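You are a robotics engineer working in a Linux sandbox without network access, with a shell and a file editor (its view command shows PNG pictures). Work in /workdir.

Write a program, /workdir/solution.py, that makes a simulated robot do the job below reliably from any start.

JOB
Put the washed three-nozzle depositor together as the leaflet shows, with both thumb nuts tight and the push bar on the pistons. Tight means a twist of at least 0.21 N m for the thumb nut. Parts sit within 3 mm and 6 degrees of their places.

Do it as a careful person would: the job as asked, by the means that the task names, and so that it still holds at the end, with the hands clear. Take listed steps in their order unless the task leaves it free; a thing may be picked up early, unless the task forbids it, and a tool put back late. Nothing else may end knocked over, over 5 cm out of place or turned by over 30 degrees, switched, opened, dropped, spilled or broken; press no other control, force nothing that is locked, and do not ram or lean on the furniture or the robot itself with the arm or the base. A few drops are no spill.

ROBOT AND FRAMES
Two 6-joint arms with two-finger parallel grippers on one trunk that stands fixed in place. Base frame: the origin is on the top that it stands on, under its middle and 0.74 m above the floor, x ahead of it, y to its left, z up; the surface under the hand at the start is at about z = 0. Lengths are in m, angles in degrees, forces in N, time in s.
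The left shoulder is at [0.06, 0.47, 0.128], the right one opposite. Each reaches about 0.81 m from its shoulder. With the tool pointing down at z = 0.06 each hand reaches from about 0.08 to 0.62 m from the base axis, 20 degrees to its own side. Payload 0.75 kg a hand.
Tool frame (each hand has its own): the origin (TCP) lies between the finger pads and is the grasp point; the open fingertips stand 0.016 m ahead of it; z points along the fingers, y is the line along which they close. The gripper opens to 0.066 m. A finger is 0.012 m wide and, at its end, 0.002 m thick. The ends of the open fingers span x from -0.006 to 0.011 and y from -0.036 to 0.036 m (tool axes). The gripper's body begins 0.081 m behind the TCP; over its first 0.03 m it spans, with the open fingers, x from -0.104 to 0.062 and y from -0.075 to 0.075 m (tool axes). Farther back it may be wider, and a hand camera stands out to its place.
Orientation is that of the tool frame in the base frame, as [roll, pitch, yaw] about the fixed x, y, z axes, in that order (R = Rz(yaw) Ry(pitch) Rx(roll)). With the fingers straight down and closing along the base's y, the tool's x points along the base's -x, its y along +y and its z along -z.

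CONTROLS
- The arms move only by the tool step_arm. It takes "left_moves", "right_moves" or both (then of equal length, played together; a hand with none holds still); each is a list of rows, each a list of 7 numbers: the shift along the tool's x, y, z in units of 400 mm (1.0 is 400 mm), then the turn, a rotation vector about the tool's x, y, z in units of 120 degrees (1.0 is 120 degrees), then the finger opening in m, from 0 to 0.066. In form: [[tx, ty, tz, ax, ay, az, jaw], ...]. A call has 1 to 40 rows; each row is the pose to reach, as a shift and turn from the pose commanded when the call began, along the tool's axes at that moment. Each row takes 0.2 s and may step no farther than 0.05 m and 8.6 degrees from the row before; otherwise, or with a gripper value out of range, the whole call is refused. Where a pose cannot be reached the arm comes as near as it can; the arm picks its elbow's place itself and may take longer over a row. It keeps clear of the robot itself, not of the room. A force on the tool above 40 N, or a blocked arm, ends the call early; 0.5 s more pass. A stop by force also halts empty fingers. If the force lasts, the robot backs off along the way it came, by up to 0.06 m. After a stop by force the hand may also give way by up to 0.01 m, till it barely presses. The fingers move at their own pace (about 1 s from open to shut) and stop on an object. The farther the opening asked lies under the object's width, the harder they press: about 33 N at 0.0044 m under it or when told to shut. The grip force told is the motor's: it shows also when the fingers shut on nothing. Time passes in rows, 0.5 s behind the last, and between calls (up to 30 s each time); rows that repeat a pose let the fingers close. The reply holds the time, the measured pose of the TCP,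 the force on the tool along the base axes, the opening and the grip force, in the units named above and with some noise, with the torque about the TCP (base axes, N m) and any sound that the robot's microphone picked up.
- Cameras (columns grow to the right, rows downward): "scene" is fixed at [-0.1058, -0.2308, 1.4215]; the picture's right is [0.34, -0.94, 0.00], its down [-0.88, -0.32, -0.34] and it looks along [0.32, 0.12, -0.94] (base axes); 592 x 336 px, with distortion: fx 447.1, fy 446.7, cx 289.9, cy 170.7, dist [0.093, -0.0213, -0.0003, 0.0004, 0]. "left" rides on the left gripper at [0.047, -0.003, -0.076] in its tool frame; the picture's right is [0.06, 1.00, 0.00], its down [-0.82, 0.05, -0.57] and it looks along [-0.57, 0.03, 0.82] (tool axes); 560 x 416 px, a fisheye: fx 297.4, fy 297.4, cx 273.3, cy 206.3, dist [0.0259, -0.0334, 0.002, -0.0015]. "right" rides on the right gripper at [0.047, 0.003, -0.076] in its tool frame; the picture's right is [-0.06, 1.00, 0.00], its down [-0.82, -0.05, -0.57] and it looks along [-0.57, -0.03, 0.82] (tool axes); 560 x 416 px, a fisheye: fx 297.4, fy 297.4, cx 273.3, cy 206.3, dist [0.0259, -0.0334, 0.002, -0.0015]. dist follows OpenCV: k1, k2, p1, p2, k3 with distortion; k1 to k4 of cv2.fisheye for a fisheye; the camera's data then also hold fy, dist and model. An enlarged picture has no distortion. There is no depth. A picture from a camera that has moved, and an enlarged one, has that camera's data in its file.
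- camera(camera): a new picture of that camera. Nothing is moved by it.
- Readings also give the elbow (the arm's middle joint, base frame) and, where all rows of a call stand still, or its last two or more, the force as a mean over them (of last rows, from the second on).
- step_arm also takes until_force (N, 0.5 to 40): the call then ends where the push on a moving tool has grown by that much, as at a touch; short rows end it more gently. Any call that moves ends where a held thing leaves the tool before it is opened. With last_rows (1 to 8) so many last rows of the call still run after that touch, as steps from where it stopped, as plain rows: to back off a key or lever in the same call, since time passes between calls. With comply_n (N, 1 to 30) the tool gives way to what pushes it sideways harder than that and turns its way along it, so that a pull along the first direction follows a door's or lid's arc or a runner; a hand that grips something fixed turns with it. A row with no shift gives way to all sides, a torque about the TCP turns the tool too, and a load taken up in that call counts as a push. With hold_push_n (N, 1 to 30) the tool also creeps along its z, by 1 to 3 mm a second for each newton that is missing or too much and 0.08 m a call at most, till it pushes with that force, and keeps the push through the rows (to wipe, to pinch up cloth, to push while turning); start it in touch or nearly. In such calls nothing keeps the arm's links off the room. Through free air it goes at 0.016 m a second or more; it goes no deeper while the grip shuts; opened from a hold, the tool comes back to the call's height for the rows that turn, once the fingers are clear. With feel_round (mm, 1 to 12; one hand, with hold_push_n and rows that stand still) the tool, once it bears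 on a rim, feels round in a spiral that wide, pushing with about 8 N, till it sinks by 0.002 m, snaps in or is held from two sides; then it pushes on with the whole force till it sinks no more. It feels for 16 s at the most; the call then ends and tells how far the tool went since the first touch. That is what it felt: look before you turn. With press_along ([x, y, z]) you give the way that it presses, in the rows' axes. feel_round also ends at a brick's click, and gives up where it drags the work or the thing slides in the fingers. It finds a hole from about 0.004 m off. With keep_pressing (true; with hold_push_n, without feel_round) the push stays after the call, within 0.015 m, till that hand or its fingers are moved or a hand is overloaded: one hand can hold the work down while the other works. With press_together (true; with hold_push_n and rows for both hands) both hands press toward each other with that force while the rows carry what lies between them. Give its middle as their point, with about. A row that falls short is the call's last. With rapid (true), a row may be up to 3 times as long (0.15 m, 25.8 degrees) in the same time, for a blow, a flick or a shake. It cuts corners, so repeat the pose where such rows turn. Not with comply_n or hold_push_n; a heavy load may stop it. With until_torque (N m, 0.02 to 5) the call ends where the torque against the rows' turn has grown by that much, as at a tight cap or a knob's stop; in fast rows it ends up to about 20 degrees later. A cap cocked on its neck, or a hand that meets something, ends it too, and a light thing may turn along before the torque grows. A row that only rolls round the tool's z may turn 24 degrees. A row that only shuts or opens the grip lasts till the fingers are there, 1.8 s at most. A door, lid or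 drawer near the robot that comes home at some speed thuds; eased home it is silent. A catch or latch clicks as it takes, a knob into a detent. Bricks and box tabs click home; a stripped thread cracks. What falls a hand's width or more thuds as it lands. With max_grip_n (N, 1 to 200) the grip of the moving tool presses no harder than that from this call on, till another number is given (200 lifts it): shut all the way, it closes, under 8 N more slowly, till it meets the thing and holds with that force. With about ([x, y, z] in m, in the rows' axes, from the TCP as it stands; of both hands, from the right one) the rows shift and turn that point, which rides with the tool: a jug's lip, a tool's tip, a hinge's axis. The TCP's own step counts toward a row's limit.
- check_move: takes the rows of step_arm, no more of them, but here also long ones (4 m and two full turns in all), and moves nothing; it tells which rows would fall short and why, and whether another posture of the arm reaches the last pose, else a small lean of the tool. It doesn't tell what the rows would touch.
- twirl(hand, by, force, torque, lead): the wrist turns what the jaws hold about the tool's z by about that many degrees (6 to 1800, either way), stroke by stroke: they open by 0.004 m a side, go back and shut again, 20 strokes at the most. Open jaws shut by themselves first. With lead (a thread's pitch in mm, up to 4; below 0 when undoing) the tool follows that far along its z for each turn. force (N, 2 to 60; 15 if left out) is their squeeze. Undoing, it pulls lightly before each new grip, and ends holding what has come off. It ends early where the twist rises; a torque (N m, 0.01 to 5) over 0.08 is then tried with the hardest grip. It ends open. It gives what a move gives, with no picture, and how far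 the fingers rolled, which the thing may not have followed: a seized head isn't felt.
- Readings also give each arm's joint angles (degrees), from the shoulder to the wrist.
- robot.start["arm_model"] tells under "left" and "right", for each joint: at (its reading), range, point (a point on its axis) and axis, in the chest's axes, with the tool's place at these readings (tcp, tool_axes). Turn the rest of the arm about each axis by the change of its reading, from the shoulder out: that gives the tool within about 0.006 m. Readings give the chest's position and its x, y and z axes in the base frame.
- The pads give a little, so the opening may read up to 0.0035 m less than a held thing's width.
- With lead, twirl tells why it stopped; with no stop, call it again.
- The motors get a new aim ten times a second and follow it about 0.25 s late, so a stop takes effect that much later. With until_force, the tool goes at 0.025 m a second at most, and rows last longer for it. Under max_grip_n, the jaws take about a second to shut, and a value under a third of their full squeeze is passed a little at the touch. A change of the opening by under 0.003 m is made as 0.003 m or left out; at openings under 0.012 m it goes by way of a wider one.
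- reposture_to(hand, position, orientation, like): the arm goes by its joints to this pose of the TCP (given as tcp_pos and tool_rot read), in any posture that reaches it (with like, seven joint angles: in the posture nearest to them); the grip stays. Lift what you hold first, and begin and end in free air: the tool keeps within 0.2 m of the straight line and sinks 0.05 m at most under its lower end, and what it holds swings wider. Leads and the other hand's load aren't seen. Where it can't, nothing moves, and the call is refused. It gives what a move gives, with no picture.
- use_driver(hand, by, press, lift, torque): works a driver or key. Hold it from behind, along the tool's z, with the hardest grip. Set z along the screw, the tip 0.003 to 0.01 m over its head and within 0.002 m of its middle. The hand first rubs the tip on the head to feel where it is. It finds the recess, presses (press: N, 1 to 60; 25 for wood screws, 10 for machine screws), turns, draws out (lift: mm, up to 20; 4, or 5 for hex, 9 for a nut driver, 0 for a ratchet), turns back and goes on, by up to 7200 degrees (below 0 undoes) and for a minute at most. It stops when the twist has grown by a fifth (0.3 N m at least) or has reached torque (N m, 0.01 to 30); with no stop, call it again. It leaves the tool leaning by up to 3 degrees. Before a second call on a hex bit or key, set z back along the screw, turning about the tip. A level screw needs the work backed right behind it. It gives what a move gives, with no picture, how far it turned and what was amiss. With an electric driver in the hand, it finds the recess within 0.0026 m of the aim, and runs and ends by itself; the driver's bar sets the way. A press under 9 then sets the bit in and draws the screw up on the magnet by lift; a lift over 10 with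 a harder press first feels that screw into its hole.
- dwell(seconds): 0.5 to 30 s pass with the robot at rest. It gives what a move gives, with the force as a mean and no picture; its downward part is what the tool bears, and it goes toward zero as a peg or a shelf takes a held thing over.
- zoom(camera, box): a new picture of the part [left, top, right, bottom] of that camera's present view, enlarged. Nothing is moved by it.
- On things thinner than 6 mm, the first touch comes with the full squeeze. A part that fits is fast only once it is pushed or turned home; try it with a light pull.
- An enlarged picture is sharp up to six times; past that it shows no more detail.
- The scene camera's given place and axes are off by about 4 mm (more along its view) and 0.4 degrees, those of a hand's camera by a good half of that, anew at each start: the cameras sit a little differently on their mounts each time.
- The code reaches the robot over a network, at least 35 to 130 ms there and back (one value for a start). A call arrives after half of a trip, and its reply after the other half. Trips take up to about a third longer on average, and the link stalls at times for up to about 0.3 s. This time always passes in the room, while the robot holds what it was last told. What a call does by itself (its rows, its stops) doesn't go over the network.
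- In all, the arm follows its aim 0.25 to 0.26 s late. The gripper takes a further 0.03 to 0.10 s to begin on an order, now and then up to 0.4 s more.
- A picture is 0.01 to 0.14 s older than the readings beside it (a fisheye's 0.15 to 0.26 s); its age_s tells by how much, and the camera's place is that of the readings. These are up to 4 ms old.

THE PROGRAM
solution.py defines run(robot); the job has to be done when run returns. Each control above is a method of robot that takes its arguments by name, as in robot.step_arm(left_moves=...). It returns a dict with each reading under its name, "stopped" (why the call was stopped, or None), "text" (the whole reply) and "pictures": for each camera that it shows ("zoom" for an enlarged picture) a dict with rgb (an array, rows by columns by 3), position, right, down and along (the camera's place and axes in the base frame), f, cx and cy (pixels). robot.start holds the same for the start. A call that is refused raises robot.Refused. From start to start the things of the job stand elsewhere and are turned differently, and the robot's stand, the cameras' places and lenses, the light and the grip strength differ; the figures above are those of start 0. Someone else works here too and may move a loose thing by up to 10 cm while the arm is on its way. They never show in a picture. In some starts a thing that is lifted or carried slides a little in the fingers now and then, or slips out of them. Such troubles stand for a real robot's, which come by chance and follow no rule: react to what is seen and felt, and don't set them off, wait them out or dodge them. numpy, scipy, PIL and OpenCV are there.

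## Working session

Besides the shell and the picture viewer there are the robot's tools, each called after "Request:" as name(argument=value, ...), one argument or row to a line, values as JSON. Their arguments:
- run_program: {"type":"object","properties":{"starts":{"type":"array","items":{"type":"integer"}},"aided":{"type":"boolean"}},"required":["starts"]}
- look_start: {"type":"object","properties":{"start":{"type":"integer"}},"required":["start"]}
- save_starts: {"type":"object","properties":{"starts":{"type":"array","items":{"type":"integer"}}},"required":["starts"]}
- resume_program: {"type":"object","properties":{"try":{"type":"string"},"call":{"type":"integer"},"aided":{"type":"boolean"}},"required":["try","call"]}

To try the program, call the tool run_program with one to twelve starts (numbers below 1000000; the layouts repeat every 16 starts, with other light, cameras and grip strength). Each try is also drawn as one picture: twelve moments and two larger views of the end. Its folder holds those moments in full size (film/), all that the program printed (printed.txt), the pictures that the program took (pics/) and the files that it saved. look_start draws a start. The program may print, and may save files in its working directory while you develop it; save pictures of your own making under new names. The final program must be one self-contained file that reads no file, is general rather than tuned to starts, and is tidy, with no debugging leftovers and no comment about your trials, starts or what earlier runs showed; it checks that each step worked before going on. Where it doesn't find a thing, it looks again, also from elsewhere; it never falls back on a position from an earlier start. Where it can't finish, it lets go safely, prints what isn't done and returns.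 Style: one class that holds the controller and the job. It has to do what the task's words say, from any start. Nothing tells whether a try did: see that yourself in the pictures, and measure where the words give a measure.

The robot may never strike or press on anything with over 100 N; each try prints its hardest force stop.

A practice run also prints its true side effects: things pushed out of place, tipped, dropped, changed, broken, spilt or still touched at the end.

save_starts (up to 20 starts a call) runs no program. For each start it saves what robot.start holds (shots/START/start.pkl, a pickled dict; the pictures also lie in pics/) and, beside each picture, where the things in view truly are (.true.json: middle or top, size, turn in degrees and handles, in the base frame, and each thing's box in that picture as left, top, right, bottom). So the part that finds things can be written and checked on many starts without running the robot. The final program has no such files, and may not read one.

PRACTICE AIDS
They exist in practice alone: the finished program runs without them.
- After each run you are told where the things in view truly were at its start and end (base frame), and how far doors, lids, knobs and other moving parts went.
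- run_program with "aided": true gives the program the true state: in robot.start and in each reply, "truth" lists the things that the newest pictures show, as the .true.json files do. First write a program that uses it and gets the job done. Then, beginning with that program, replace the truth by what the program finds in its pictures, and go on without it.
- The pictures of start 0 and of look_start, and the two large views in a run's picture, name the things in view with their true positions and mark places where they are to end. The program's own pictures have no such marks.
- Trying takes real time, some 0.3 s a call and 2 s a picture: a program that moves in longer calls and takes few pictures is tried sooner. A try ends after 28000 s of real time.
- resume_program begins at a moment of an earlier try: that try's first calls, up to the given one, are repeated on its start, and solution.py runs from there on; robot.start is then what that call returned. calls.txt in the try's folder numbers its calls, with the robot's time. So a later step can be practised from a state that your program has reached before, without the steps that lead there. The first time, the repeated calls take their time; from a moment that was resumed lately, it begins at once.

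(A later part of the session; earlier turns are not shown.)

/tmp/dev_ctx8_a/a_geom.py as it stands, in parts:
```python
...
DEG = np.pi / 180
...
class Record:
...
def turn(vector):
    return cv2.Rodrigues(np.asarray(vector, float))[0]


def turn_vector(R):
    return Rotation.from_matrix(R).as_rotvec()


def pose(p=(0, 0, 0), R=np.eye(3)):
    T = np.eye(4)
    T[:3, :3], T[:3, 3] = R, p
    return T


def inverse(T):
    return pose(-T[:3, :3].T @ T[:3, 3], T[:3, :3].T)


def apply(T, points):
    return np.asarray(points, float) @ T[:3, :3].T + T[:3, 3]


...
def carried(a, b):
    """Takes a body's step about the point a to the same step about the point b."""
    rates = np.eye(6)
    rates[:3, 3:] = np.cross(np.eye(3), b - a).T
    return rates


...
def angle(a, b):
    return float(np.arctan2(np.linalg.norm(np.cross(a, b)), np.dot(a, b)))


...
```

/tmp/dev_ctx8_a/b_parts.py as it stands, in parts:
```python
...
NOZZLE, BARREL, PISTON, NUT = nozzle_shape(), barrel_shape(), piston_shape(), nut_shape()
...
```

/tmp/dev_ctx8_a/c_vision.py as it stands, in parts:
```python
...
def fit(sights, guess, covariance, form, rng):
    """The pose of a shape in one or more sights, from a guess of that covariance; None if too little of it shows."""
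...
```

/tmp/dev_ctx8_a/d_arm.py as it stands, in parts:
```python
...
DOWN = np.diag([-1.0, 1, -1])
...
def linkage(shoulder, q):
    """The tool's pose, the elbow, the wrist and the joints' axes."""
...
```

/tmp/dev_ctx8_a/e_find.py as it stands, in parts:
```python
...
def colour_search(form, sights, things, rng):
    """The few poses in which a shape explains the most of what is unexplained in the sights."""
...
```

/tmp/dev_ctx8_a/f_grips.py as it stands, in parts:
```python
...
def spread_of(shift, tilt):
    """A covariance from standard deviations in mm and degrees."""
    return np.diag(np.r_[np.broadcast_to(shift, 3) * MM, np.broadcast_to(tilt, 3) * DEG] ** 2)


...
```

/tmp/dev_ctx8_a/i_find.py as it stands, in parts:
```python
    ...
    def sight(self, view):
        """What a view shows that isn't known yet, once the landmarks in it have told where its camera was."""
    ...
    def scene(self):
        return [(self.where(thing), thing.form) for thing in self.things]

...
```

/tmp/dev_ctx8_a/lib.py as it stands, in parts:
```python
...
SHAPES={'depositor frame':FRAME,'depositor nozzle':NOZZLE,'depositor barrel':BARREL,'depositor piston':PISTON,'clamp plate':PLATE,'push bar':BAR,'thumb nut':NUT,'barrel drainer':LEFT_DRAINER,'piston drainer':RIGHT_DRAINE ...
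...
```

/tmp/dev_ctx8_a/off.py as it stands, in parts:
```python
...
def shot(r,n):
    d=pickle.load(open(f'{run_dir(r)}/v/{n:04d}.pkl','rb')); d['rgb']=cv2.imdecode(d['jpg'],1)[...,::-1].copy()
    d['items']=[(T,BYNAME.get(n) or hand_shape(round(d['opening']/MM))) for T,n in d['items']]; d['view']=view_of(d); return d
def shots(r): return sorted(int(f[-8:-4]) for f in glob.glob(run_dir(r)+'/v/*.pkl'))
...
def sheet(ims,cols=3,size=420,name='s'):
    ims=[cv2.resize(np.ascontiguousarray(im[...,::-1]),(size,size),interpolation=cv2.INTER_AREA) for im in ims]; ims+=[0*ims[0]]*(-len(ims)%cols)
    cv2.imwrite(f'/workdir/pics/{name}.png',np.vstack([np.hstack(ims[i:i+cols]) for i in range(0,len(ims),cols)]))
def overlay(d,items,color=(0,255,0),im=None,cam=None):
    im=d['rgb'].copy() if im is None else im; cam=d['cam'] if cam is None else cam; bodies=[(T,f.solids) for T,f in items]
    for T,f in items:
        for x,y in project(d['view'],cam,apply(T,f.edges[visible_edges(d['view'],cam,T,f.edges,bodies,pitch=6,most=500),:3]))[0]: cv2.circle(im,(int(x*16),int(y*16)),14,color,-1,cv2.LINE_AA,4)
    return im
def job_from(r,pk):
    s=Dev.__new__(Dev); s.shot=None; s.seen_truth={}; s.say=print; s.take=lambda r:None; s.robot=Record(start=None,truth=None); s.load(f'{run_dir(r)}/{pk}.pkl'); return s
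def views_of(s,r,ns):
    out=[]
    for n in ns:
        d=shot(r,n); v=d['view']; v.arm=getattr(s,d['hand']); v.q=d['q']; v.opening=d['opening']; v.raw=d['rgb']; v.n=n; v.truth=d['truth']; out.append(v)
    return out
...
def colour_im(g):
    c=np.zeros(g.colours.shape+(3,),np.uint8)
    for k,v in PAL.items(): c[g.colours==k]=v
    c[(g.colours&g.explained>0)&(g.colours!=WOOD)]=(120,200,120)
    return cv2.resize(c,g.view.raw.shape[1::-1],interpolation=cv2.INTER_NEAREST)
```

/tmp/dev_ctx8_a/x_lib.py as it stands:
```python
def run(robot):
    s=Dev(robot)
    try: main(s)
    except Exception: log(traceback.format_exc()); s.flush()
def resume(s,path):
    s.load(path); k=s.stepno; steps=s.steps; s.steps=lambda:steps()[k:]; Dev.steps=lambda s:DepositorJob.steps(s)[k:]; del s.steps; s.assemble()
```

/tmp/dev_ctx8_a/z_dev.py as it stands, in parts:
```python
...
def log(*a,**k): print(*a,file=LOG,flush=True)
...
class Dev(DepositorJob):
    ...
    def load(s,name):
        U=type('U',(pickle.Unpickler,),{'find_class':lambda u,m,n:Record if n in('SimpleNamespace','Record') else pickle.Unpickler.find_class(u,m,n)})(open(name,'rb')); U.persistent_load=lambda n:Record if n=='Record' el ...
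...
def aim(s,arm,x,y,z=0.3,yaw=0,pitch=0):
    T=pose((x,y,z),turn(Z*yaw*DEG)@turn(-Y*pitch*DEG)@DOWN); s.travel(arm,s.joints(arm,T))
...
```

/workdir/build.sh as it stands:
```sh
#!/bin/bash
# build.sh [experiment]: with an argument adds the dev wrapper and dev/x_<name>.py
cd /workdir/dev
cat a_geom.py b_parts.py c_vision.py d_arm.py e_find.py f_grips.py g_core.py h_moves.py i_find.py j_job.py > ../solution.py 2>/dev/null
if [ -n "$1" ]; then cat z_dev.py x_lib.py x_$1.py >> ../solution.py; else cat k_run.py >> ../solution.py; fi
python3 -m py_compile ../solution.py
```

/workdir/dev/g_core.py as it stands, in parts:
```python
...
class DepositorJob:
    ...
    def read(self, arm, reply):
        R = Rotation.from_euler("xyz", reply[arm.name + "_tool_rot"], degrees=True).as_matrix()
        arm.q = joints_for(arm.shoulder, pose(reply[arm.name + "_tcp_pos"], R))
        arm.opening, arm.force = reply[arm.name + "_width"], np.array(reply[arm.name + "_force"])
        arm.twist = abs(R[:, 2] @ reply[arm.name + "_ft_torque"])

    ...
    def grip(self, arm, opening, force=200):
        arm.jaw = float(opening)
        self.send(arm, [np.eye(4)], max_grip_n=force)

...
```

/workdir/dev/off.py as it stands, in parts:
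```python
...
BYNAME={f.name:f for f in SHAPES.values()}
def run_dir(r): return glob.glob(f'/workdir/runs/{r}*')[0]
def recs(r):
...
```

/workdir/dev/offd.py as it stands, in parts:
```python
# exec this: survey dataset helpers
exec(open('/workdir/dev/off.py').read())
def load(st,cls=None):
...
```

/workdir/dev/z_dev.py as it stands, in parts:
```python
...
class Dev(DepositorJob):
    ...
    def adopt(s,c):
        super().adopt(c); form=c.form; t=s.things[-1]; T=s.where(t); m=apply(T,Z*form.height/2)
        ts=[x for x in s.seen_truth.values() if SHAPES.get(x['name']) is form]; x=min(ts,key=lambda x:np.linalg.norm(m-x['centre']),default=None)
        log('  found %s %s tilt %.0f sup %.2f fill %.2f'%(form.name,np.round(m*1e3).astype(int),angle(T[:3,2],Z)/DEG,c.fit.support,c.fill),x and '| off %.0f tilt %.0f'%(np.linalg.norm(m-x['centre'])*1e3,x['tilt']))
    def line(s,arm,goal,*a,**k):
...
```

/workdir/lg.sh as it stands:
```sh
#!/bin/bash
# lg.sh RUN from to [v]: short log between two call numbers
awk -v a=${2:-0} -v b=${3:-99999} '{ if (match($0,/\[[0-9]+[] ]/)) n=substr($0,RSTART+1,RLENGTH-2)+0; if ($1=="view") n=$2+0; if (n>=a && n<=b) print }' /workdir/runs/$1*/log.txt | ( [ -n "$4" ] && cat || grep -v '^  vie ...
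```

View /workdir/pics/s.png

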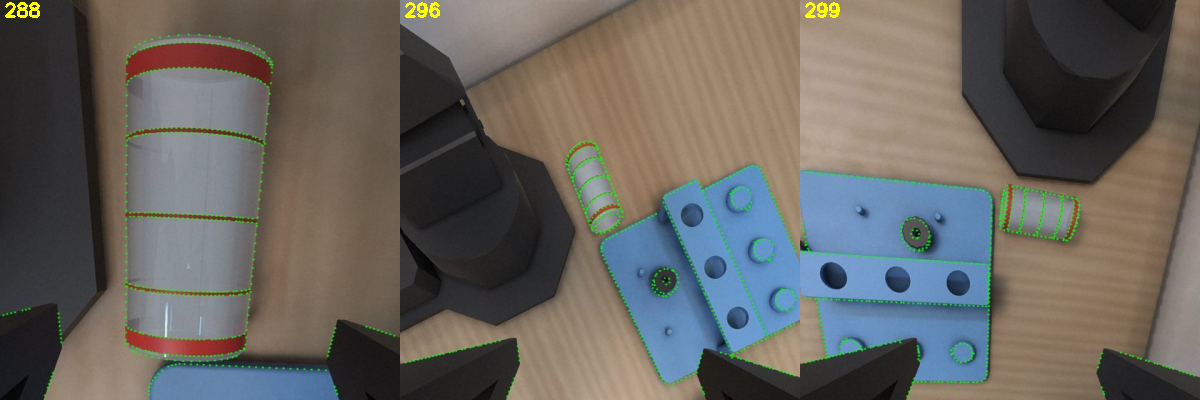

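```bash
cd /workdir; cat > dev/x_11.py <<'EOF'
def main(s):
    a=s.left
    def probe(name,start,way,R,jaw):
        T0=linkage(a.shoulder,a.aim).tool; lo,hi=0,.16; why=''
        for _ in range(7):
            m=(lo+hi)/2
            rows=[inverse(T0)@pose(np.add(start,k*m*np.array(way)),R) for k in (0,.5,1)]
            t=s.robot.r.check_move(left_moves=[[*map(float,T[:3,3]/.4),*map(float,turn_vector(T[:3,:3])/(120*DEG)),jaw] for T in rows])['text']
            if 'row ' in t and 'short by' in t: hi,why=m,t
            else: lo=m
        log(name,'jaw',jaw,np.round(np.add(start,lo*np.array(way))*1e3),why[why.find('row '):][:60] if why else t[:100])
    for jaw in (.066,0):
        aim(s,a,.3,.45,.15); s.grip(a,jaw)
        for yaw in (90,0):
            R=turn(Y*20*DEG)@turn(Z*yaw*DEG)@DOWN
            for z in (.02,.035,.05,.065): probe(f'base yaw{yaw}',(.3,.47,z),(-1,0,0),R,jaw)
        for y in (.37,.42,.52): probe('base yaw90',(.3,y,.025),(-1,0,0),turn(Y*20*DEG)@turn(Z*90*DEG)@DOWN,jaw)
        probe('base side',(.06,.23,.025),(0,1,0),turn(X*20*DEG)@DOWN,jaw)
        probe('base diag',(.23,.30,.025),(-.707,.707,0),turn(-Z*45*DEG)@turn(Y*20*DEG)@turn(Z*90*DEG)@DOWN,jaw)
        probe('mast',(.18,0.,.025),(-1,0,0),turn(-Z*90*DEG)@DOWN,jaw)
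        probe('mast',(.0,0.2,.025),(0,-1,0),DOWN,jaw)
EOF
./build.sh 11; sed -n 1,102p dev/b_parts.py | grep -n -i -A9 "^LEFT_DRAINER\|^def left\|^def barrel_dr" | cut -c1-200; grep -n "RED, BLUE" dev/a_geom.py dev/b_parts.py
```

```text
71:def left_drainer_shape():
72-    edges = [sweep(rounded_rectangle(100, 110, 12), bevelled(0, BOARD_TOP, 1), BLUE),
73-             sweep(rounded_rectangle(95, 21, 2, (0, -12)), bevelled(42, 48, 0.7))]
74-    solids = [solid(slab(100, 110, 12, 0, BOARD_TOP)), solid(slab(95, 21, 2, 42, 48, (0, -12)), [(x, y, 12.4) for x, y in RACK])]
75-    solids += [solid(box((x - 4, x + 4), (-33, 9), (BOARD_TOP, 42))) for x in (-91, 91)]
76-    solids += [solid(cone(3.5, BOARD_TOP, 3.5, 16, (x, -78))) for x in (-40, 40)]
77-    for x in (-67, 0, 67):
78-        edges.append(sweep(circle((x, 68), False, 24), [(14.5, BOARD_TOP), (14.5, 13), (12.5, 16)], hidden=(0,), creases=(2,)))
79-        solids.append(solid(cone(14.5, BOARD_TOP, 14.5, 16, (x, 68))))
80-    return shape("barrel drainer", edges, solids)
--
99:LEFT_DRAINER, RIGHT_DRAINER, LEAFLET = left_drainer_shape(), right_drainer_shape(), leaflet_shape()
100-
101-# The robot's own mast, which leans back, its arms' bases, and the corners of the free table top.
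102-MAST = shape("mast", [np.zeros((0, 17))], [solid(cone(57, 0, 57, 70)), solid(box((-35, 35), (-35, 35), (0,)) + box((-330, 20), (-35, 35), (800,)))])
dev/a_geom.py:100:ANY, RED, BLUE, DARK, BAND = range(5)
```

Request:
run_program(
  starts=[37],
  aided=true,
)

```text
start 37: the program ran to its end; ended at 18 s after 215 calls; force stops 0; side effects: none; picture: runs/033_start37/film.png
truly, at the start (base frame, m): depositor frame middle [0.277, 0.025, 0.086], turned 157.0 degrees; depositor nozzle middle [0.278, 0.362, 0.04], turned -90.0 degrees; depositor barrel middle [0.448, 0.384, 0.019], turned -89.0 degrees; depositor piston middle [0.358, -0.135, 0.074], turned 170.0 degrees; depositor nozzle middle [0.278, 0.3, 0.04], turned -90.0 degrees; depositor barrel middle [0.2, 0.451, 0.02], turned 176.0 degrees; depositor piston middle [0.418, -0.346, 0.066], turned -32.0 degrees; depositor nozzle middle [0.278, 0.239, 0.04], turned -90.0 degrees; depositor barrel middle [0.395, 0.144, 0.02], turned 10.0 degrees; depositor piston middle [0.357, -0.367, 0.074], turned 156.0 degrees; clamp plate middle [0.218, -0.25, 0.024], turned -90.0 degrees; push bar middle [0.294, -0.25, 0.027], turned -90.0 degrees; thumb nut middle [0.23, 0.318, 0.017], turned 88.0 degrees; thumb nut middle [0.256, 0.19, 0.01], turned -56.0 degrees; piston drainer middle [0.29, -0.25, 0.01], turned -90.0 degrees; depositor leaflet middle [0.564, 0.053, 0.133], turned -93.0 degrees
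truly, at the end (base frame, m): depositor frame middle [0.277, 0.025, 0.086], turned 157.0 degrees; depositor nozzle middle [0.278, 0.362, 0.04], turned -90.0 degrees; depositor barrel middle [0.448, 0.384, 0.019], turned -89.0 degrees; depositor piston middle [0.358, -0.135, 0.074], turned 170.0 degrees; depositor nozzle middle [0.278, 0.3, 0.04], turned -90.0 degrees; depositor barrel middle [0.2, 0.451, 0.02], turned 176.0 degrees; depositor piston middle [0.418, -0.346, 0.066], turned -32.0 degrees; depositor nozzle middle [0.278, 0.239, 0.04], turned -90.0 degrees; depositor barrel middle [0.395, 0.144, 0.02], turned 10.0 degrees; depositor piston middle [0.357, -0.367, 0.074], turned 156.0 degrees; clamp plate middle [0.218, -0.25, 0.024], turned -90.0 degrees; push bar middle [0.294, -0.25, 0.027], turned -90.0 degrees; thumb nut middle [0.23, 0.318, 0.017], turned 88.0 degrees; thumb nut middle [0.256, 0.19, 0.01], turned -56.0 degrees; barrel drainer middle [0.29, 0.3, 0.024], turned -90.0 degrees; piston drainer middle [0.29, -0.25, 0.01], turned -90.0 degrees
```

```bash
cd /workdir; cat runs/033_start37/log.txt | cut -c1-120
```

```text
base yaw90 jaw 0.066 [209. 470.  20.] row 3 (row 3: the arm would meet the robot's body; short by 
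base yaw90 jaw 0.066 [209. 470.  35.] row 3 (row 3: the arm would meet the robot's body; short by 
base yaw90 jaw 0.066 [206. 470.  50.] row 3 (row 3: the arm would meet the robot's body; short by 
base yaw90 jaw 0.066 [205. 470.  65.] row 3 (row 3: the arm would meet the robot's body; short by 
base yaw0 jaw 0.066 [176. 470.  20.] row 3 (row 3: the arm would meet the robot's body; short by 
base yaw0 jaw 0.066 [179. 470.  35.] row 3 (row 3: the arm would meet the robot's body; short by 
base yaw0 jaw 0.066 [181. 470.  50.] row 3 (row 3: the arm would meet the robot's body; short by 
base yaw0 jaw 0.066 [181. 470.  65.] row 3 (row 3: the arm would meet the robot's body; short by 
base yaw90 jaw 0.066 [185. 370.  25.] row 3 (row 3: the arm would meet the robot's body; short by 
base yaw90 jaw 0.066 [206. 420.  25.] row 3 (row 3: the arm would meet the robot's body; short by 
base yaw90 jaw 0.066 [209. 520.  25.] row 3 (row 3: the arm would meet the robot's body; short by 
base side jaw 0.066 [ 60. 319.  25.] row 3 (row 3: the arm would meet the robot's body; short by 
base diag jaw 0.066 [169. 361.  25.] row 3 (row 3: the arm would meet the robot's body; short by 
mast jaw 0.066 [101.   0.  25.] row 3 (row 3: the arm would meet the robot's body; short by 
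mast jaw 0.066 [  0. 106.  25.] row 3 (row 3: the arm would meet the robot's body; short by 
base yaw90 jaw 0 [176. 470.  20.] row 3 (row 3: the arm would meet the robot's body; short by 
base yaw90 jaw 0 [176. 470.  35.] row 3 (row 3: the arm would meet the robot's body; short by 
base yaw90 jaw 0 [176. 470.  50.] row 3 (row 3: the arm would meet the robot's body; short by 
base yaw90 jaw 0 [174. 470.  65.] row 3 (row 3: the arm would meet the robot's body; short by 
base yaw0 jaw 0 [176. 470.  20.] row 3 (row 3: the arm would meet the robot's body; short by 
base yaw0 jaw 0 [176. 470.  35.] row 3 (row 3: the arm would meet the robot's body; short by 
base yaw0 jaw 0 [176. 470.  50.] row 3 (row 3: the arm would meet the robot's body; short by 
base yaw0 jaw 0 [178. 470.  65.] row 3 (row 3: the arm would meet the robot's body; short by 
base yaw90 jaw 0 [156. 370.  25.] row 3 (row 3: the arm would meet the robot's body; short by 
base yaw90 jaw 0 [174. 420.  25.] row 3 (row 3: the arm would meet the robot's body; short by 
base yaw90 jaw 0 [175. 520.  25.] row 3 (row 3: the arm would meet the robot's body; short by 
base side jaw 0 [ 60. 351.  25.] row 3 (row 3: the arm would meet the robot's body; short by 
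base diag jaw 0 [147. 383.  25.] row 3 (row 3: the arm would meet the robot's body; short by 
mast jaw 0 [96.  0. 25.] row 3 (row 3: the arm would meet the robot's body; short by 
mast jaw 0 [ 0. 96. 25.] row 3 (row 3: the arm would meet the robot's body; short by 
```

```bash
cd /workdir
W=200 ./lg.sh 032_start33 330 385 | grep -E "PICK|SETB|SURV|found thumb"| tail -8; W=200 ./lg.sh 032_start47 330 520 | grep -E "PICK|SETB|SURV|surveyed" | tail -8; ls runs/032_start47/v | grep jpg | awk -F. '$1>385 && $1<425 {printf "%d ",$1}'; echo; W=200 ./lg.sh 032_start43 600 1500 | grep -E "PICK|SETB|SURV|surveyed|stopped" | grep -v torque | head -22
```

```text
 found thumb nut [384 340 17] tilt 0 sup 0.69 fill 0.74 | off 1 tilt 0
[333 t453] PICK thumb nut right tilt 0 z 11 cost 0.14 from [125.67 49.71 -0.45] 2 to [236.62 -79.29 149.83] 
[360 t507] SETBACK Setback('a thumb nut is out of reach')
[361 t510] SURVEY [296.62 333.04 7.96]
[372 t527] SETBACK Setback('a thumb nut is out of reach')
[373 t530] SURVEY [296.14 334.09 8.5 ]
[384 t550] SETBACK Setback('a thumb nut is out of reach')
[385 t552] SURVEY [296.18 332.37 7.86]
[351 t484] PICK thumb nut right tilt 0 z 11 cost 0.08 from [ 152.54 -125.74 -0.82] 1 to [302.15 -65.69 150.02] 
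[382 t526] PICK thumb nut left tilt 0 z 11 cost 0.14 from [253.82 217.27 7.85] 0 to [157.61 79.06 150. ] 
[386 t534] SETBACK Setback('the thumb nut is no longer where it was')
[387 t537] SURVEY [253.82 217.27 7.85]
[474 t702] surveyed; missing ['thumb nut']
[474 t702] SETBACK Setback('a thumb nut is missing')
[475 t704] SURVEY [253.82 217.27 7.85]
386 390 393 396 400 403 406 409 412 415 419 422 
[679 t929] PICK piston right tilt -30 z 104 cost 0.43 from [ 327.27 -140.43 7.84] 0 to [182.71 84.22 76.16] 
[722 t976] PICK piston right tilt 75 z 96 cost 2.15 from [ 470.67 -392.14 17.66] 95 to [205.68 33.85 76.15] 
 [752] step_arm: the right tool went since the first touch: [0.002, 0.0051, -0.0463] | stops so far: 1, the hardest at 52 N | stopped in row 3 (right hand): it sank and bears again, or is held from tw
[760 t1042] PICK piston left tilt -15 z 104 cost 0.08 from [205.25 34.69 77.3 ] 3 to [205.51 35.33 76.15] 
[780 t1067] PICK piston left tilt -15 z 104 cost 0.08 from [206.21 33.38 80.19] 2 to [205.8 34.19 76.17] 
[798 t1088] PICK piston left tilt 60 z 96 cost 2.55 from [ 435.38 -118.3 16.46] 95 to [228.64 -16.04 76.12] 
[818 t1115] SETBACK Setback("the piston isn't held as it was taken")
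[820 t1119] SURVEY [227.72 -16.83 76.12]
[831 t1136] surveyed; missing []
[843 t1158] SURVEY [299.53 122.73 0. ]
[932 t1306] surveyed; missing ['piston']
[932 t1306] SETBACK Setback('a piston is missing')
[933 t1309] SURVEY [299.53 122.73 0. ]
[1025 t1486] surveyed; missing ['piston']
[1025 t1486] SETBACK Setback('a piston is missing')
[1026 t1489] SURVEY [299.53 122.73 0. ]
[1114 t1654] surveyed; missing ['piston']
[1114 t1654] SETBACK Setback('a piston is missing')
[1115 t1656] SURVEY [299.53 122.73 0. ]
[1203 t1818] surveyed; missing ['piston']
[1203 t1818] SETBACK Setback('a piston is missing')
[1204 t1820] SURVEY [299.53 122.73 0. ]
```

```bash
cd /workdir; ./build.sh all; cat > /tmp/t3.py <<'EOF'
exec(open('/workdir/dev/off.py').read())
ims=[]
for r,pk,ns,form,at in (('032_start47','sb474',(390,393,396),NUT,(.327,.247)),('032_start35','sb843',[n for n in shots('032_start35') if 755<n][:3],PISTON,(.368,0)),('032_start43','sb932',[n for n in shots('032_start43') if 843<n][:3],PISTON,(.3,.122))):
    s=job_from(r,pk); V=views_of(s,r,ns); S=[s.sight(v) for v in V]
    t=min([t for v in V for t in v.truth if SHAPES.get(t['name']) is form],key=lambda t:np.hypot(*np.subtract(t['centre'][:2],at))); print(r,ns,t['centre'],t['tilt'])
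    for e in colour_search(form,S,s.scene(),s.rng):
        slack=spread_of(3, 10) if e.free else spread_of((3, 3, 0.5), (0.2, 0.2, 4)); to=carried(apply(e.pose,Z*form.height/2),e.pose[:3,3])
        f=fit(e.sights[:5],e.pose,to@slack@to.T,form,np.random.default_rng(1)); m=apply(e.pose,Z*form.height/2)
        if np.linalg.norm(m-t['centre'])<.03: print('  ',np.round(m*1e3),'tilt %.0f'%(angle(e.pose[:3,2],Z)/DEG),e.free,'area %.0f fill %.2f'%(e.area,e.fill),len(e.sights),f and '%.2f'%f.support)
    ims+=[v.raw for v in V]+[colour_im(g) for g in S]
sheet(ims,6,250)
EOF
python3 /tmp/t3.py
```

```text
032_start47 (390, 393, 396) [0.327, 0.247, 0.017] 0
032_start35 [758, 762, 765] [0.368, -0.001, 0.066] 0
   [373.  -1.  66.] tilt 0 False area 1765 fill 0.24 2 0.58
032_start43 [846, 850, 854] [0.292, 0.124, 0.066] 0
   [293. 121.  66.] tilt 0 False area 1966 fill 0.21 3 0.51
```

View /workdir/pics/s.png

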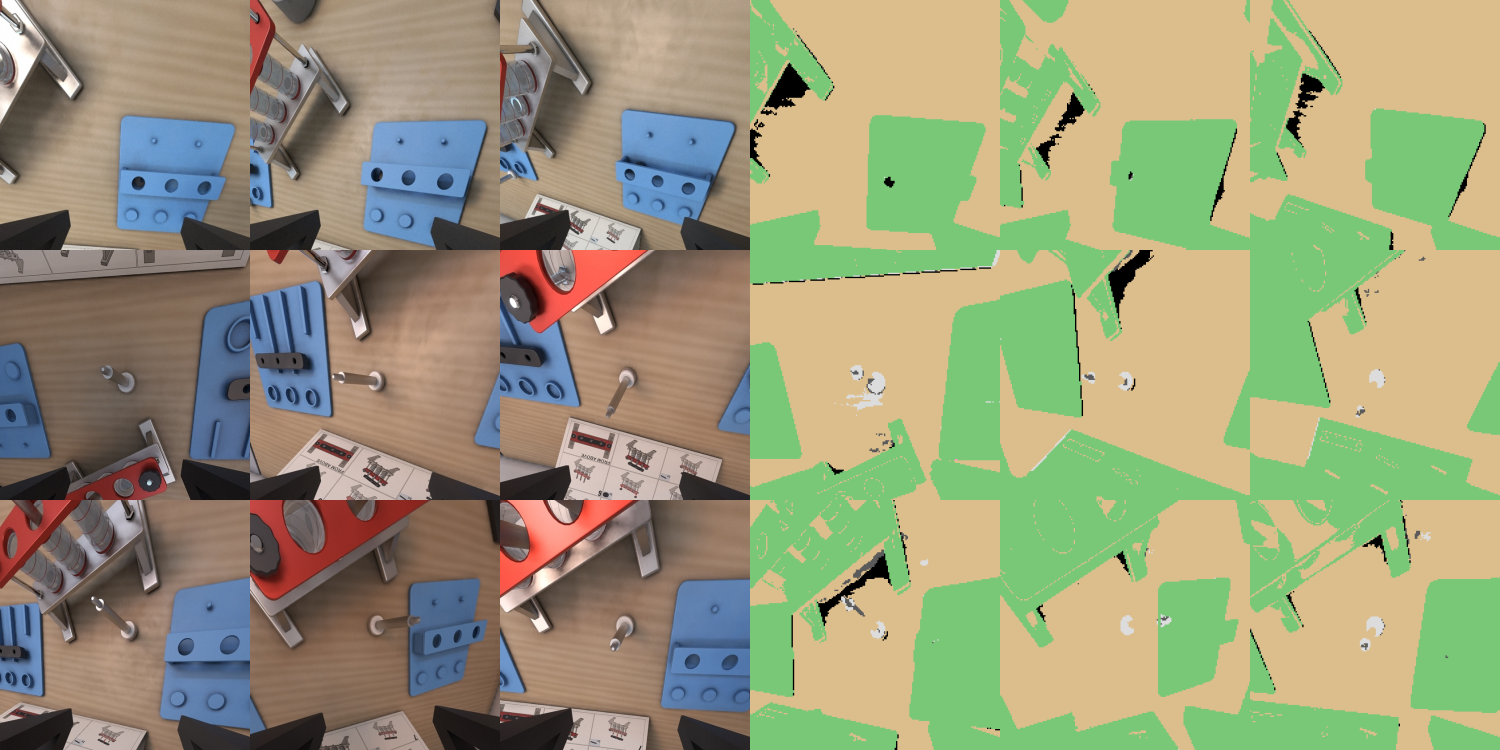

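```bash
cd /workdir; cat > sb.sh <<'EOF'
#!/bin/bash
# sb.sh RUN [n]: each setback with the last PICK and view before it
W=400 /workdir/lg.sh $1 0 99999 v | awk '/PICK/{p=$0} /^ view/{v=$0} /SETBACK/{ if ($0 !~ /missing|out of reach/) {print substr(p,1,125); print substr(v,1,170); print substr($0,1,90)} }' | sed 's/SETBACK Setback//' | head -${2:-30}
EOF
chmod +x sb.sh; for s in 32 42 43 44 47; do echo == $s; ./sb.sh 032_start$s; done
```

```text
== 32
[725 t942] PICK piston right tilt 90 z 36 cost 6.69 from [ 455.44 -156.43 17.4 ] 95 to [ 59.3 -100. 17.99] TABLE 180
 view 728 right f313 piston d:0.63(0.5,0.0) frame:0.55(1.7,0.1) piston:0.77(2.6,0.1)
[739 t976] ("the piston isn't held as it was taken")
== 42
[340 t472] PICK thumb nut left tilt 15 z 11 cost 1.91 from [218.04 378.66 1.24] 13 to [326.02 85.26 150.14] 
 view 408 left f459 barrel d:0.72(0.2,0.0) frame:0.60(4.7,1.3) clamp pl:0.85(0.8,0.2) thumb nu:0.54(0.2,0.7)
[415 t609] ("the thumb nut won't go into its place")
[805 t1174] PICK piston right tilt -90 z 96 cost 4.29 from [ 476.2 -340.84 16.96] 95 to [197.66 -1.17 75.87] 
 view 805 right f563 barrel d:0.64(0.5,0.1) frame:0.57(0.8,0.1) clamp pl:0.70(1.2,0.1) piston:0.79(0.4,0.1)
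[808 t1190] ('the piston is no longer where it was')
[819 t1211] PICK piston right tilt 90 z 96 cost 4.69 from [ 477.2 -340.58 16.91] 95 to [197.74 -1.04 75.86] 
 view 818 right f379 piston d:0.71(0.7,0.1) leaflet:0.94(0.8,0.1) piston d:0.71(0.8,0.1) hand:0.97(0.0,0.0) piston d:0.71(0.8,0.1) hand:0.97(0.0,0.0)
[822 t1228] ('the piston is no longer where it was')
== 43
[338 t425] PICK thumb nut right tilt 0 z 11 cost 0.01 from [123.23 -50.02 -1.92] 6 to [264.36 -56.8 150. ] 
 view 355 right f479 piston d:0.88(0.2,0.0) frame:0.62(0.3,0.1) clamp pl:0.53(0.4,0.1) thumb nu:0.53(0.0,0.1)
[363 t468] ("the thumb nut isn't held as it was taken")
[798 t1088] PICK piston left tilt 60 z 96 cost 2.55 from [ 435.38 -118.3 16.46] 95 to [228.64 -16.04 76.12] 
 view 815 left f489 piston d:0.97(0.6,0.1) frame:0.78(0.1,0.5) clamp pl:0.55(0.6,0.1) piston:0.45(8.5,2.1)
[818 t1115] ("the piston isn't held as it was taken")
== 44
[759 t1001] PICK piston right tilt -90 z 96 cost 3.90 from [ 467.14 -311.07 17.18] 95 to [178.1 55.02 76.03] 
 view 759 left f672 piston d:0.78(2.0,0.2) frame:0.56(0.8,0.2) clamp pl:0.57(1.1,0.3) piston:0.79(0.5,0.6)
[763 t1021] ('the piston is no longer where it was')
[774 t1040] PICK piston right tilt -90 z 96 cost 4.37 from [ 467.73 -310.88 16.98] 95 to [178.09 55.3 76.02] 
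 view 773 right f381 piston d:0.80(1.9,0.3) leaflet:0.96(3.0,0.2) frame:0.56(2.9,0.2) piston d:0.80(1.6,0.3) frame:0.55(0.4,0.0) hand:0.93(0.0,0.0)
[777 t1055] ('the piston is no longer where it was')
[862 t1182] PICK push bar right tilt -30 z 8 cost 1.48 from [ 356.27 -233.72 19.93] 0 to [231.64 66. 190.14] 
 view 874 right f288 piston d:0.68(2.2,0.5) barrel d:0.64(1.3,0.1) clamp pl:0.37(0.9,0.1) push bar:0.67(0.4,0.4)
[878 t1210] ("the frame doesn't show where it was")
== 47
[39 t70] PICK frame left tilt -15 z 56 cost 0.00 from [325.33 22.87 -0.22] 0 to [195. 25. 0.] TABLE 112
 view 58 left f251 piston d:0.64(0.1,0.0) frame:0.21(0.0,0.0)
[64 t108] ("the frame isn't where it was put")
[382 t526] PICK thumb nut left tilt 0 z 11 cost 0.14 from [253.82 217.27 7.85] 0 to [157.61 79.06 150. ] 
 view 382 right f473 barrel d:0.85(1.0,0.1) piston d:0.92(0.1,0.0) frame:0.68(0.2,0.1) clamp pl:0.72(0.1,0.1) thumb nu:0.66(0.9,0.2)
[386 t534] ('the thumb nut is no longer where it was')
```

```bash
cd /workdir; cat > sb.sh <<'EOF'
#!/bin/bash
# sb.sh RUN [n]: each setback with the last PICK before and the view after it
W=400 /workdir/lg.sh $1 0 99999 v | awk '/PICK/{p=$0} /^ view/{if (w) print substr($0,1,170)} {w=0} /SETBACK/{ if ($0 !~ /missing|out of reach/) {print substr(p,1,125); print substr($0,1,90); w=1} }' | sed 's/SETBACK Setback//' | head -${2:-30}
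EOF
cat > dev/vv.py <<'EOF'
# python3 dev/vv.py cols size RUN:n,n RUN:n ... [raw] -> pics/s.png
import sys,cv2,numpy as np,glob,pickle
raw='raw' in sys.argv; cols,size=int(sys.argv[1]),int(sys.argv[2]); ims=[]
for a in [a for a in sys.argv[3:] if a!='raw']:
    r,ns=a.split(':'); d=glob.glob(f'/workdir/runs/{r}')[0]
    for n in map(int,ns.split(',')):
        im=cv2.imdecode(pickle.load(open(f'{d}/v/{n:04d}.pkl','rb'))['jpg'],1) if raw else cv2.imread(f'{d}/v/{n:04d}.jpg')
        im=cv2.resize(im,(size,size),interpolation=cv2.INTER_AREA); cv2.putText(im,f'{r[9:]}:{n}',(3,16),0,.55,(0,255,255),2); ims.append(im)
ims+=[0*ims[0]]*(-len(ims)%cols)
cv2.imwrite('/workdir/pics/s.png',np.vstack([np.hstack(ims[i:i+cols]) for i in range(0,len(ims),cols)]))
EOF
for s in 32 42 43 44 47; do ./sb.sh 032_start$s | grep view; done; python3 dev/vv.py 5 320 032_start32:739 032_start42:808,822,408 032_start43:363,818 032_start44:763,878 032_start47:58,64
```

```text
 view 739 right f272 piston:0.34(0.0,0.0)
 view 808 right f317 piston:0.32(0.0,0.0)
 view 822 right f522 piston d:0.66(0.8,0.2) piston:0.36(0.0,0.0)
 view 363 right f482 piston d:0.87(0.1,0.0) frame:0.69(0.7,0.7) clamp pl:0.71(0.4,0.3) thumb nu:0.75(4.5,33.2)
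 view 818 left f495 piston d:0.95(0.4,0.0) frame:0.57(0.4,0.2) clamp pl:0.57(0.3,0.1) piston:0.35(0.0,0.0)
 view 763 right f317 piston d:0.46(1.0,0.1) piston:0.28(0.0,0.0)
 view 777 right f327 piston d:0.48(1.1,0.1) piston:0.31(0.0,0.0)
 view 878 right f288 piston d:0.72(0.5,0.1) barrel d:0.67(0.4,0.1) push bar:0.66(0.0,0.0)
 view 64 left f252 piston d:0.68(0.2,0.1) frame:0.11(0.0,0.0)
 view 386 left f626 barrel d:0.87(1.3,0.1) thumb nu:0.11(0.0,0.0)
```

View /workdir/pics/s.png

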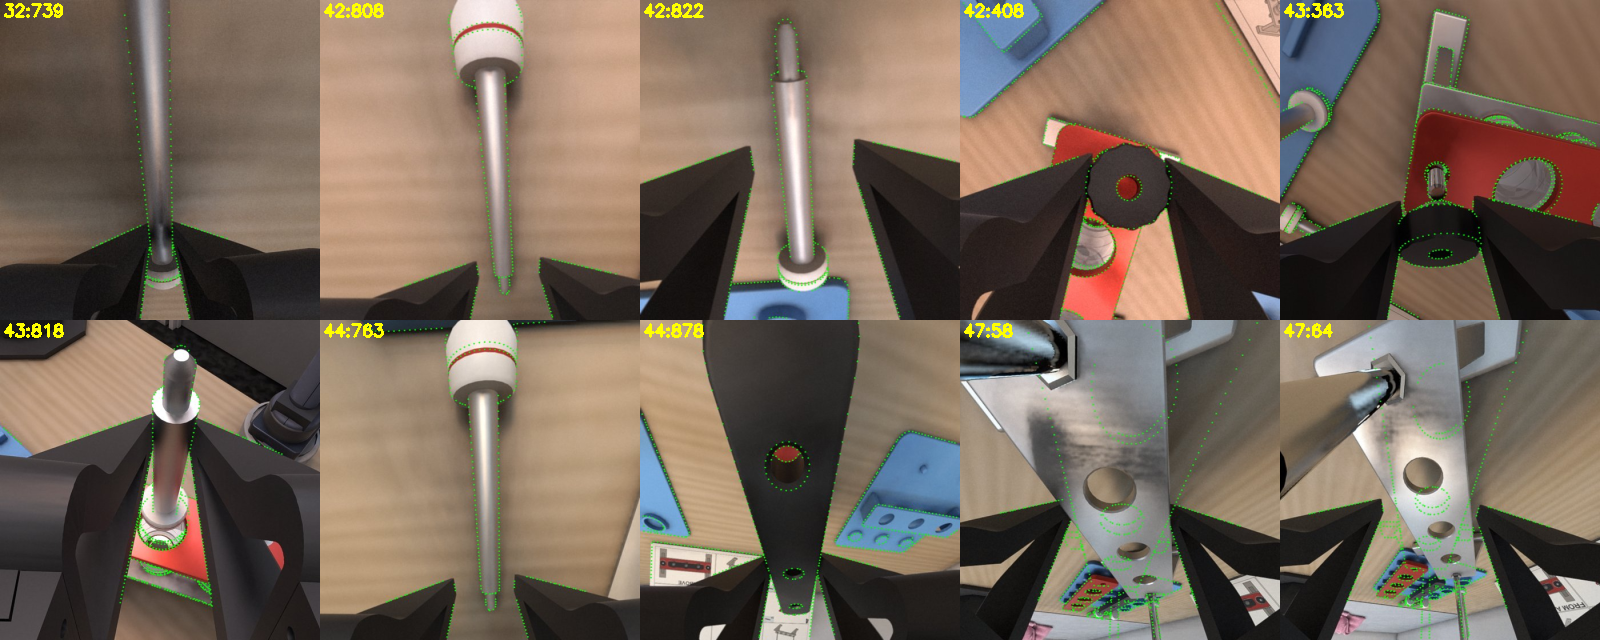

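```bash
cd /workdir; sed -n 111,214p dev/c_vision.py; grep -n -A8 "^def piston\|^PISTON =" dev/b_parts.py | cut -c1-170
```

```text
    return found.real * (nx * nx - ny * ny) + found.imag * (2 * nx * ny)


def edge_profiles(view, at, normal, ink, reach):
    """Strength of an edge of the right ink at each step along the normals, and its exact place where it peaks."""
    steps = np.arange(-reach - 2, reach + 3, dtype=np.float32)
    line = at[:, None] + normal[:, None] * steps[:, None]
    along = normal[:, None, ::-1] * [1, -1]
    colour = sum(cv2.remap(view.rgb, (line + k * along).astype(np.float32), None, cv2.INTER_LINEAR,
                           borderMode=cv2.BORDER_REPLICATE) for k in (-1.5, 0, 1.5)) / 3
    change = (colour[:, 2:] - colour[:, :-2]) / 2
    strength = np.where((ink == ANY)[:, None], np.sqrt((change ** 2).mean(axis=2)),
                        -np.einsum("nsc,nc->ns", change, INKS[ink]))
    before, here, after = strength[:, :-2], strength[:, 1:-1], strength[:, 2:]
    peak = (here > before) & (here >= after) & (here > 1.2)
    place = steps[2:-2] + np.where(peak, 0.5 * (before - after) / np.minimum(before - 2 * here + after, -1e-6), 0)
    return np.where(peak, here ** 2 / (here ** 2 + 16), 0), place



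def pixel_rates(view, camera, origin, points):
    """How the pixels of points move (n, 2, 6) with a step of the body that carries them."""
    local = (points - camera[:3, 3]) @ camera[:3, :3]
    slope = local[:, :2] / local[:, 2:]
    shift = (camera[:3, :2].T - slope[:, :, None] * camera[:3, 2]) * (view.f / local[:, 2, None, None])
    return np.concatenate([shift, np.cross((points - origin)[:, None], shift)], axis=2)


def root_of(covariance):
    values, vectors = np.linalg.eigh(covariance)
    return vectors * np.sqrt(values.clip(1e-14))


def searched(shown, T, root, rng):
    """The likeliest pose round T, as a step in units of the root of its covariance."""
    layers, across = [], []
    for view, camera, rows in shown:
        points, at, normal = edge_normals(view, camera, T, rows)
        rates = (pixel_rates(view, camera, T[:3, 3], points) @ root).astype(np.float32)
        layers.append((view, at.astype(np.float32), rates.reshape(-1, 6).T, normal, rows[:, 15].astype(np.int32)))
        across.extend(np.einsum("na,nak->nk", normal, rates))
    stiffness = np.transpose(across) @ across / len(across)
    spread = np.sqrt(np.trace(stiffness))
    if spread < 1.2:
        return np.zeros(6)
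    tries = rng.normal(size=(int(np.clip(spread * 150, 500, 5000)), 6)) * 1.2
    for blur in [blur for blur in (10, 10, 5, 5) if blur < 0.8 * spread] + [2.5, 2.5]:
        score = sum(edge_agreement(view, at + (tries.astype(np.float32) @ rates).reshape(len(tries), -1, 2), normal, ink, blur).sum(axis=1)
                    for view, at, rates, normal, ink in layers) / len(across) - 0.004 * (tries ** 2).sum(axis=1)
        best = tries[np.argsort(-score)[:int(6 * blur)]]
        scatter = root_of(np.linalg.inv(stiffness / (0.4 * blur) ** 2 + 4 * np.eye(6)))
        children = np.repeat(best, 24, axis=0)
        tries = np.vstack([best, children + rng.normal(size=children.shape) @ scatter.T])
    return best[0]


def edge_misses(view, camera, rows, T, rough, reach, sigma):
    """For edge rows of a shape at T: how sure the nearest edge of the picture is, how far off, and how that steps."""
    points, at, normal = edge_normals(view, camera, T, rows)
    rough = rough * view.f / np.median(project(view, camera, points)[1])
    sigma = np.hypot(sigma, rough)
    strength, place = edge_profiles(view, at, normal, rows[:, 15].astype(int), reach + int(2 * rough))
    weights = strength * np.exp(-0.5 * (place / sigma) ** 2)
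    rates = np.einsum("na,nak->nk", normal, pixel_rates(view, camera, T[:3, 3], points))
    return np.column_stack([weights.max(axis=1), place[np.arange(len(rows)), weights.argmax(axis=1)] / sigma, rates / sigma])


def fit(sights, guess, covariance, form, rng):
    """The pose of a shape in one or more sights, from a guess of that covariance; None if too little of it shows."""
    def edges_shown(T, most):
        picked = [visible_edges(each.view, each.camera, T, form.edges, each.bodies + [(T, form.solids)], most=most) for each in sights]
        return [(each.view, each.camera, form.edges[index]) for each, index in zip(sights, picked) if len(index) >= 10]

    shown = edges_shown(guess, 140 / np.sqrt(len(sights)))
    if not shown:
        return None
    root = root_of(covariance)
    step = searched(shown, guess, root, rng)
    for reach, sigma, anew in ((6, 3.0, True), (4, 2.0, False), (3, 1.2, True), (3, 1.0, False), (3, 0.9, False)):
        T = nudged(guess, root @ step)
        shown = edges_shown(T, 400) if anew else shown
        if not shown:
            return None
        misses = np.vstack([edge_misses(*each, T, form.rough, reach, sigma) for each in shown])
        weight, miss, rates = misses[:, 0], misses[:, 1], misses[:, 2:]
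        information, pull = (rates.T * weight / 2) @ rates, (rates.T * weight / 2) @ miss
        step = step + np.linalg.solve(root.T @ information @ root + np.eye(6), root.T @ pull - step)
    return Record(pose=nudged(guess, root @ step), seen_at=T, information=information, pull=pull, support=weight.mean(), count=len(weight))


def camera_pose(picture):
    u, _, vt = np.linalg.svd(np.column_stack([picture["right"], picture["down"], picture["along"]]))
    return pose(picture["position"], u @ vt)


def zoom_box(lens, middle, half):
    """A strip of a fisheye picture whose enlargement, a square as wide as the strip, is that window of slopes."""
    ends = np.array([middle - (half, 0), middle + (half, 0)])
    radius = np.maximum(np.linalg.norm(ends, axis=1, keepdims=True), 1e-6)
    pixels = ends / radius * np.arctan(radius) * lens["f"] + (lens["cx"], lens["cy"])
    height, width = lens["rgb"].shape[:2]
    row = np.clip(pixels[:, 1].mean(), 12, height - 12)
    left = np.clip(pixels[0, 0], 0, width - 100)
    return [int(left), int(row - 12), int(np.clip(pixels[1, 0], left + 100, width)), int(row + 12)]
53:def piston_shape():
54-    edges = [sweep(circle(), [(13, 0), (15, 2.5), (15, 15.2), (13.8, 16.2)]),
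55-             painted(15, 8.3, -1, RED), painted(15, 9.9, 1, RED),
56-             sweep(circle(), [(7, 16.2), (7, 115)], hidden=(0,)),
57-             sweep(circle(), [(4, 115), (4, 129.3), (1.5, 133)], hidden=(0,))]
58-    solids = [solid(cone(15, 0, 15, 16)), solid(cone(7, 16, 7, 115)), solid(cone(4, 115, 3.5, 132))]
59-    return shape("piston", edges, solids, round=True)
60-
61-
```

```bash
cd /workdir; cat > /tmp/t3.py <<'EOF'
exec(open('/workdir/dev/off.py').read())
ims=[]
for r,n in (('032_start32',739),('032_start42',808),('032_start42',822),('032_start44',763)):
    d=shot(r,n); c=d['cam']; it=d['items']
    k=min([k for k,(T,f) in enumerate(it) if f is PISTON],key=lambda k:np.linalg.norm(it[k][0][:3,3]-c[:3,3]))
    S=[Record(view=d['view'],camera=c,bodies=[(T,f.solids) for j,(T,f) in enumerate(it) if j!=k])]
    f=fit(S,it[k][0],spread_of(3,2),PISTON,np.random.default_rng(0)); print(f.support,f.count)
    ims.append(overlay(d,[(f.pose,PISTON)])[:,140:420])
cv2.imwrite('/workdir/pics/s.png',np.hstack(ims)[...,::-1])
EOF
python3 /tmp/t3.py
```

```text
0.299635737065097 136
0.2545674867053246 175
0.3522040840507702 185
0.285275818375035 177
```

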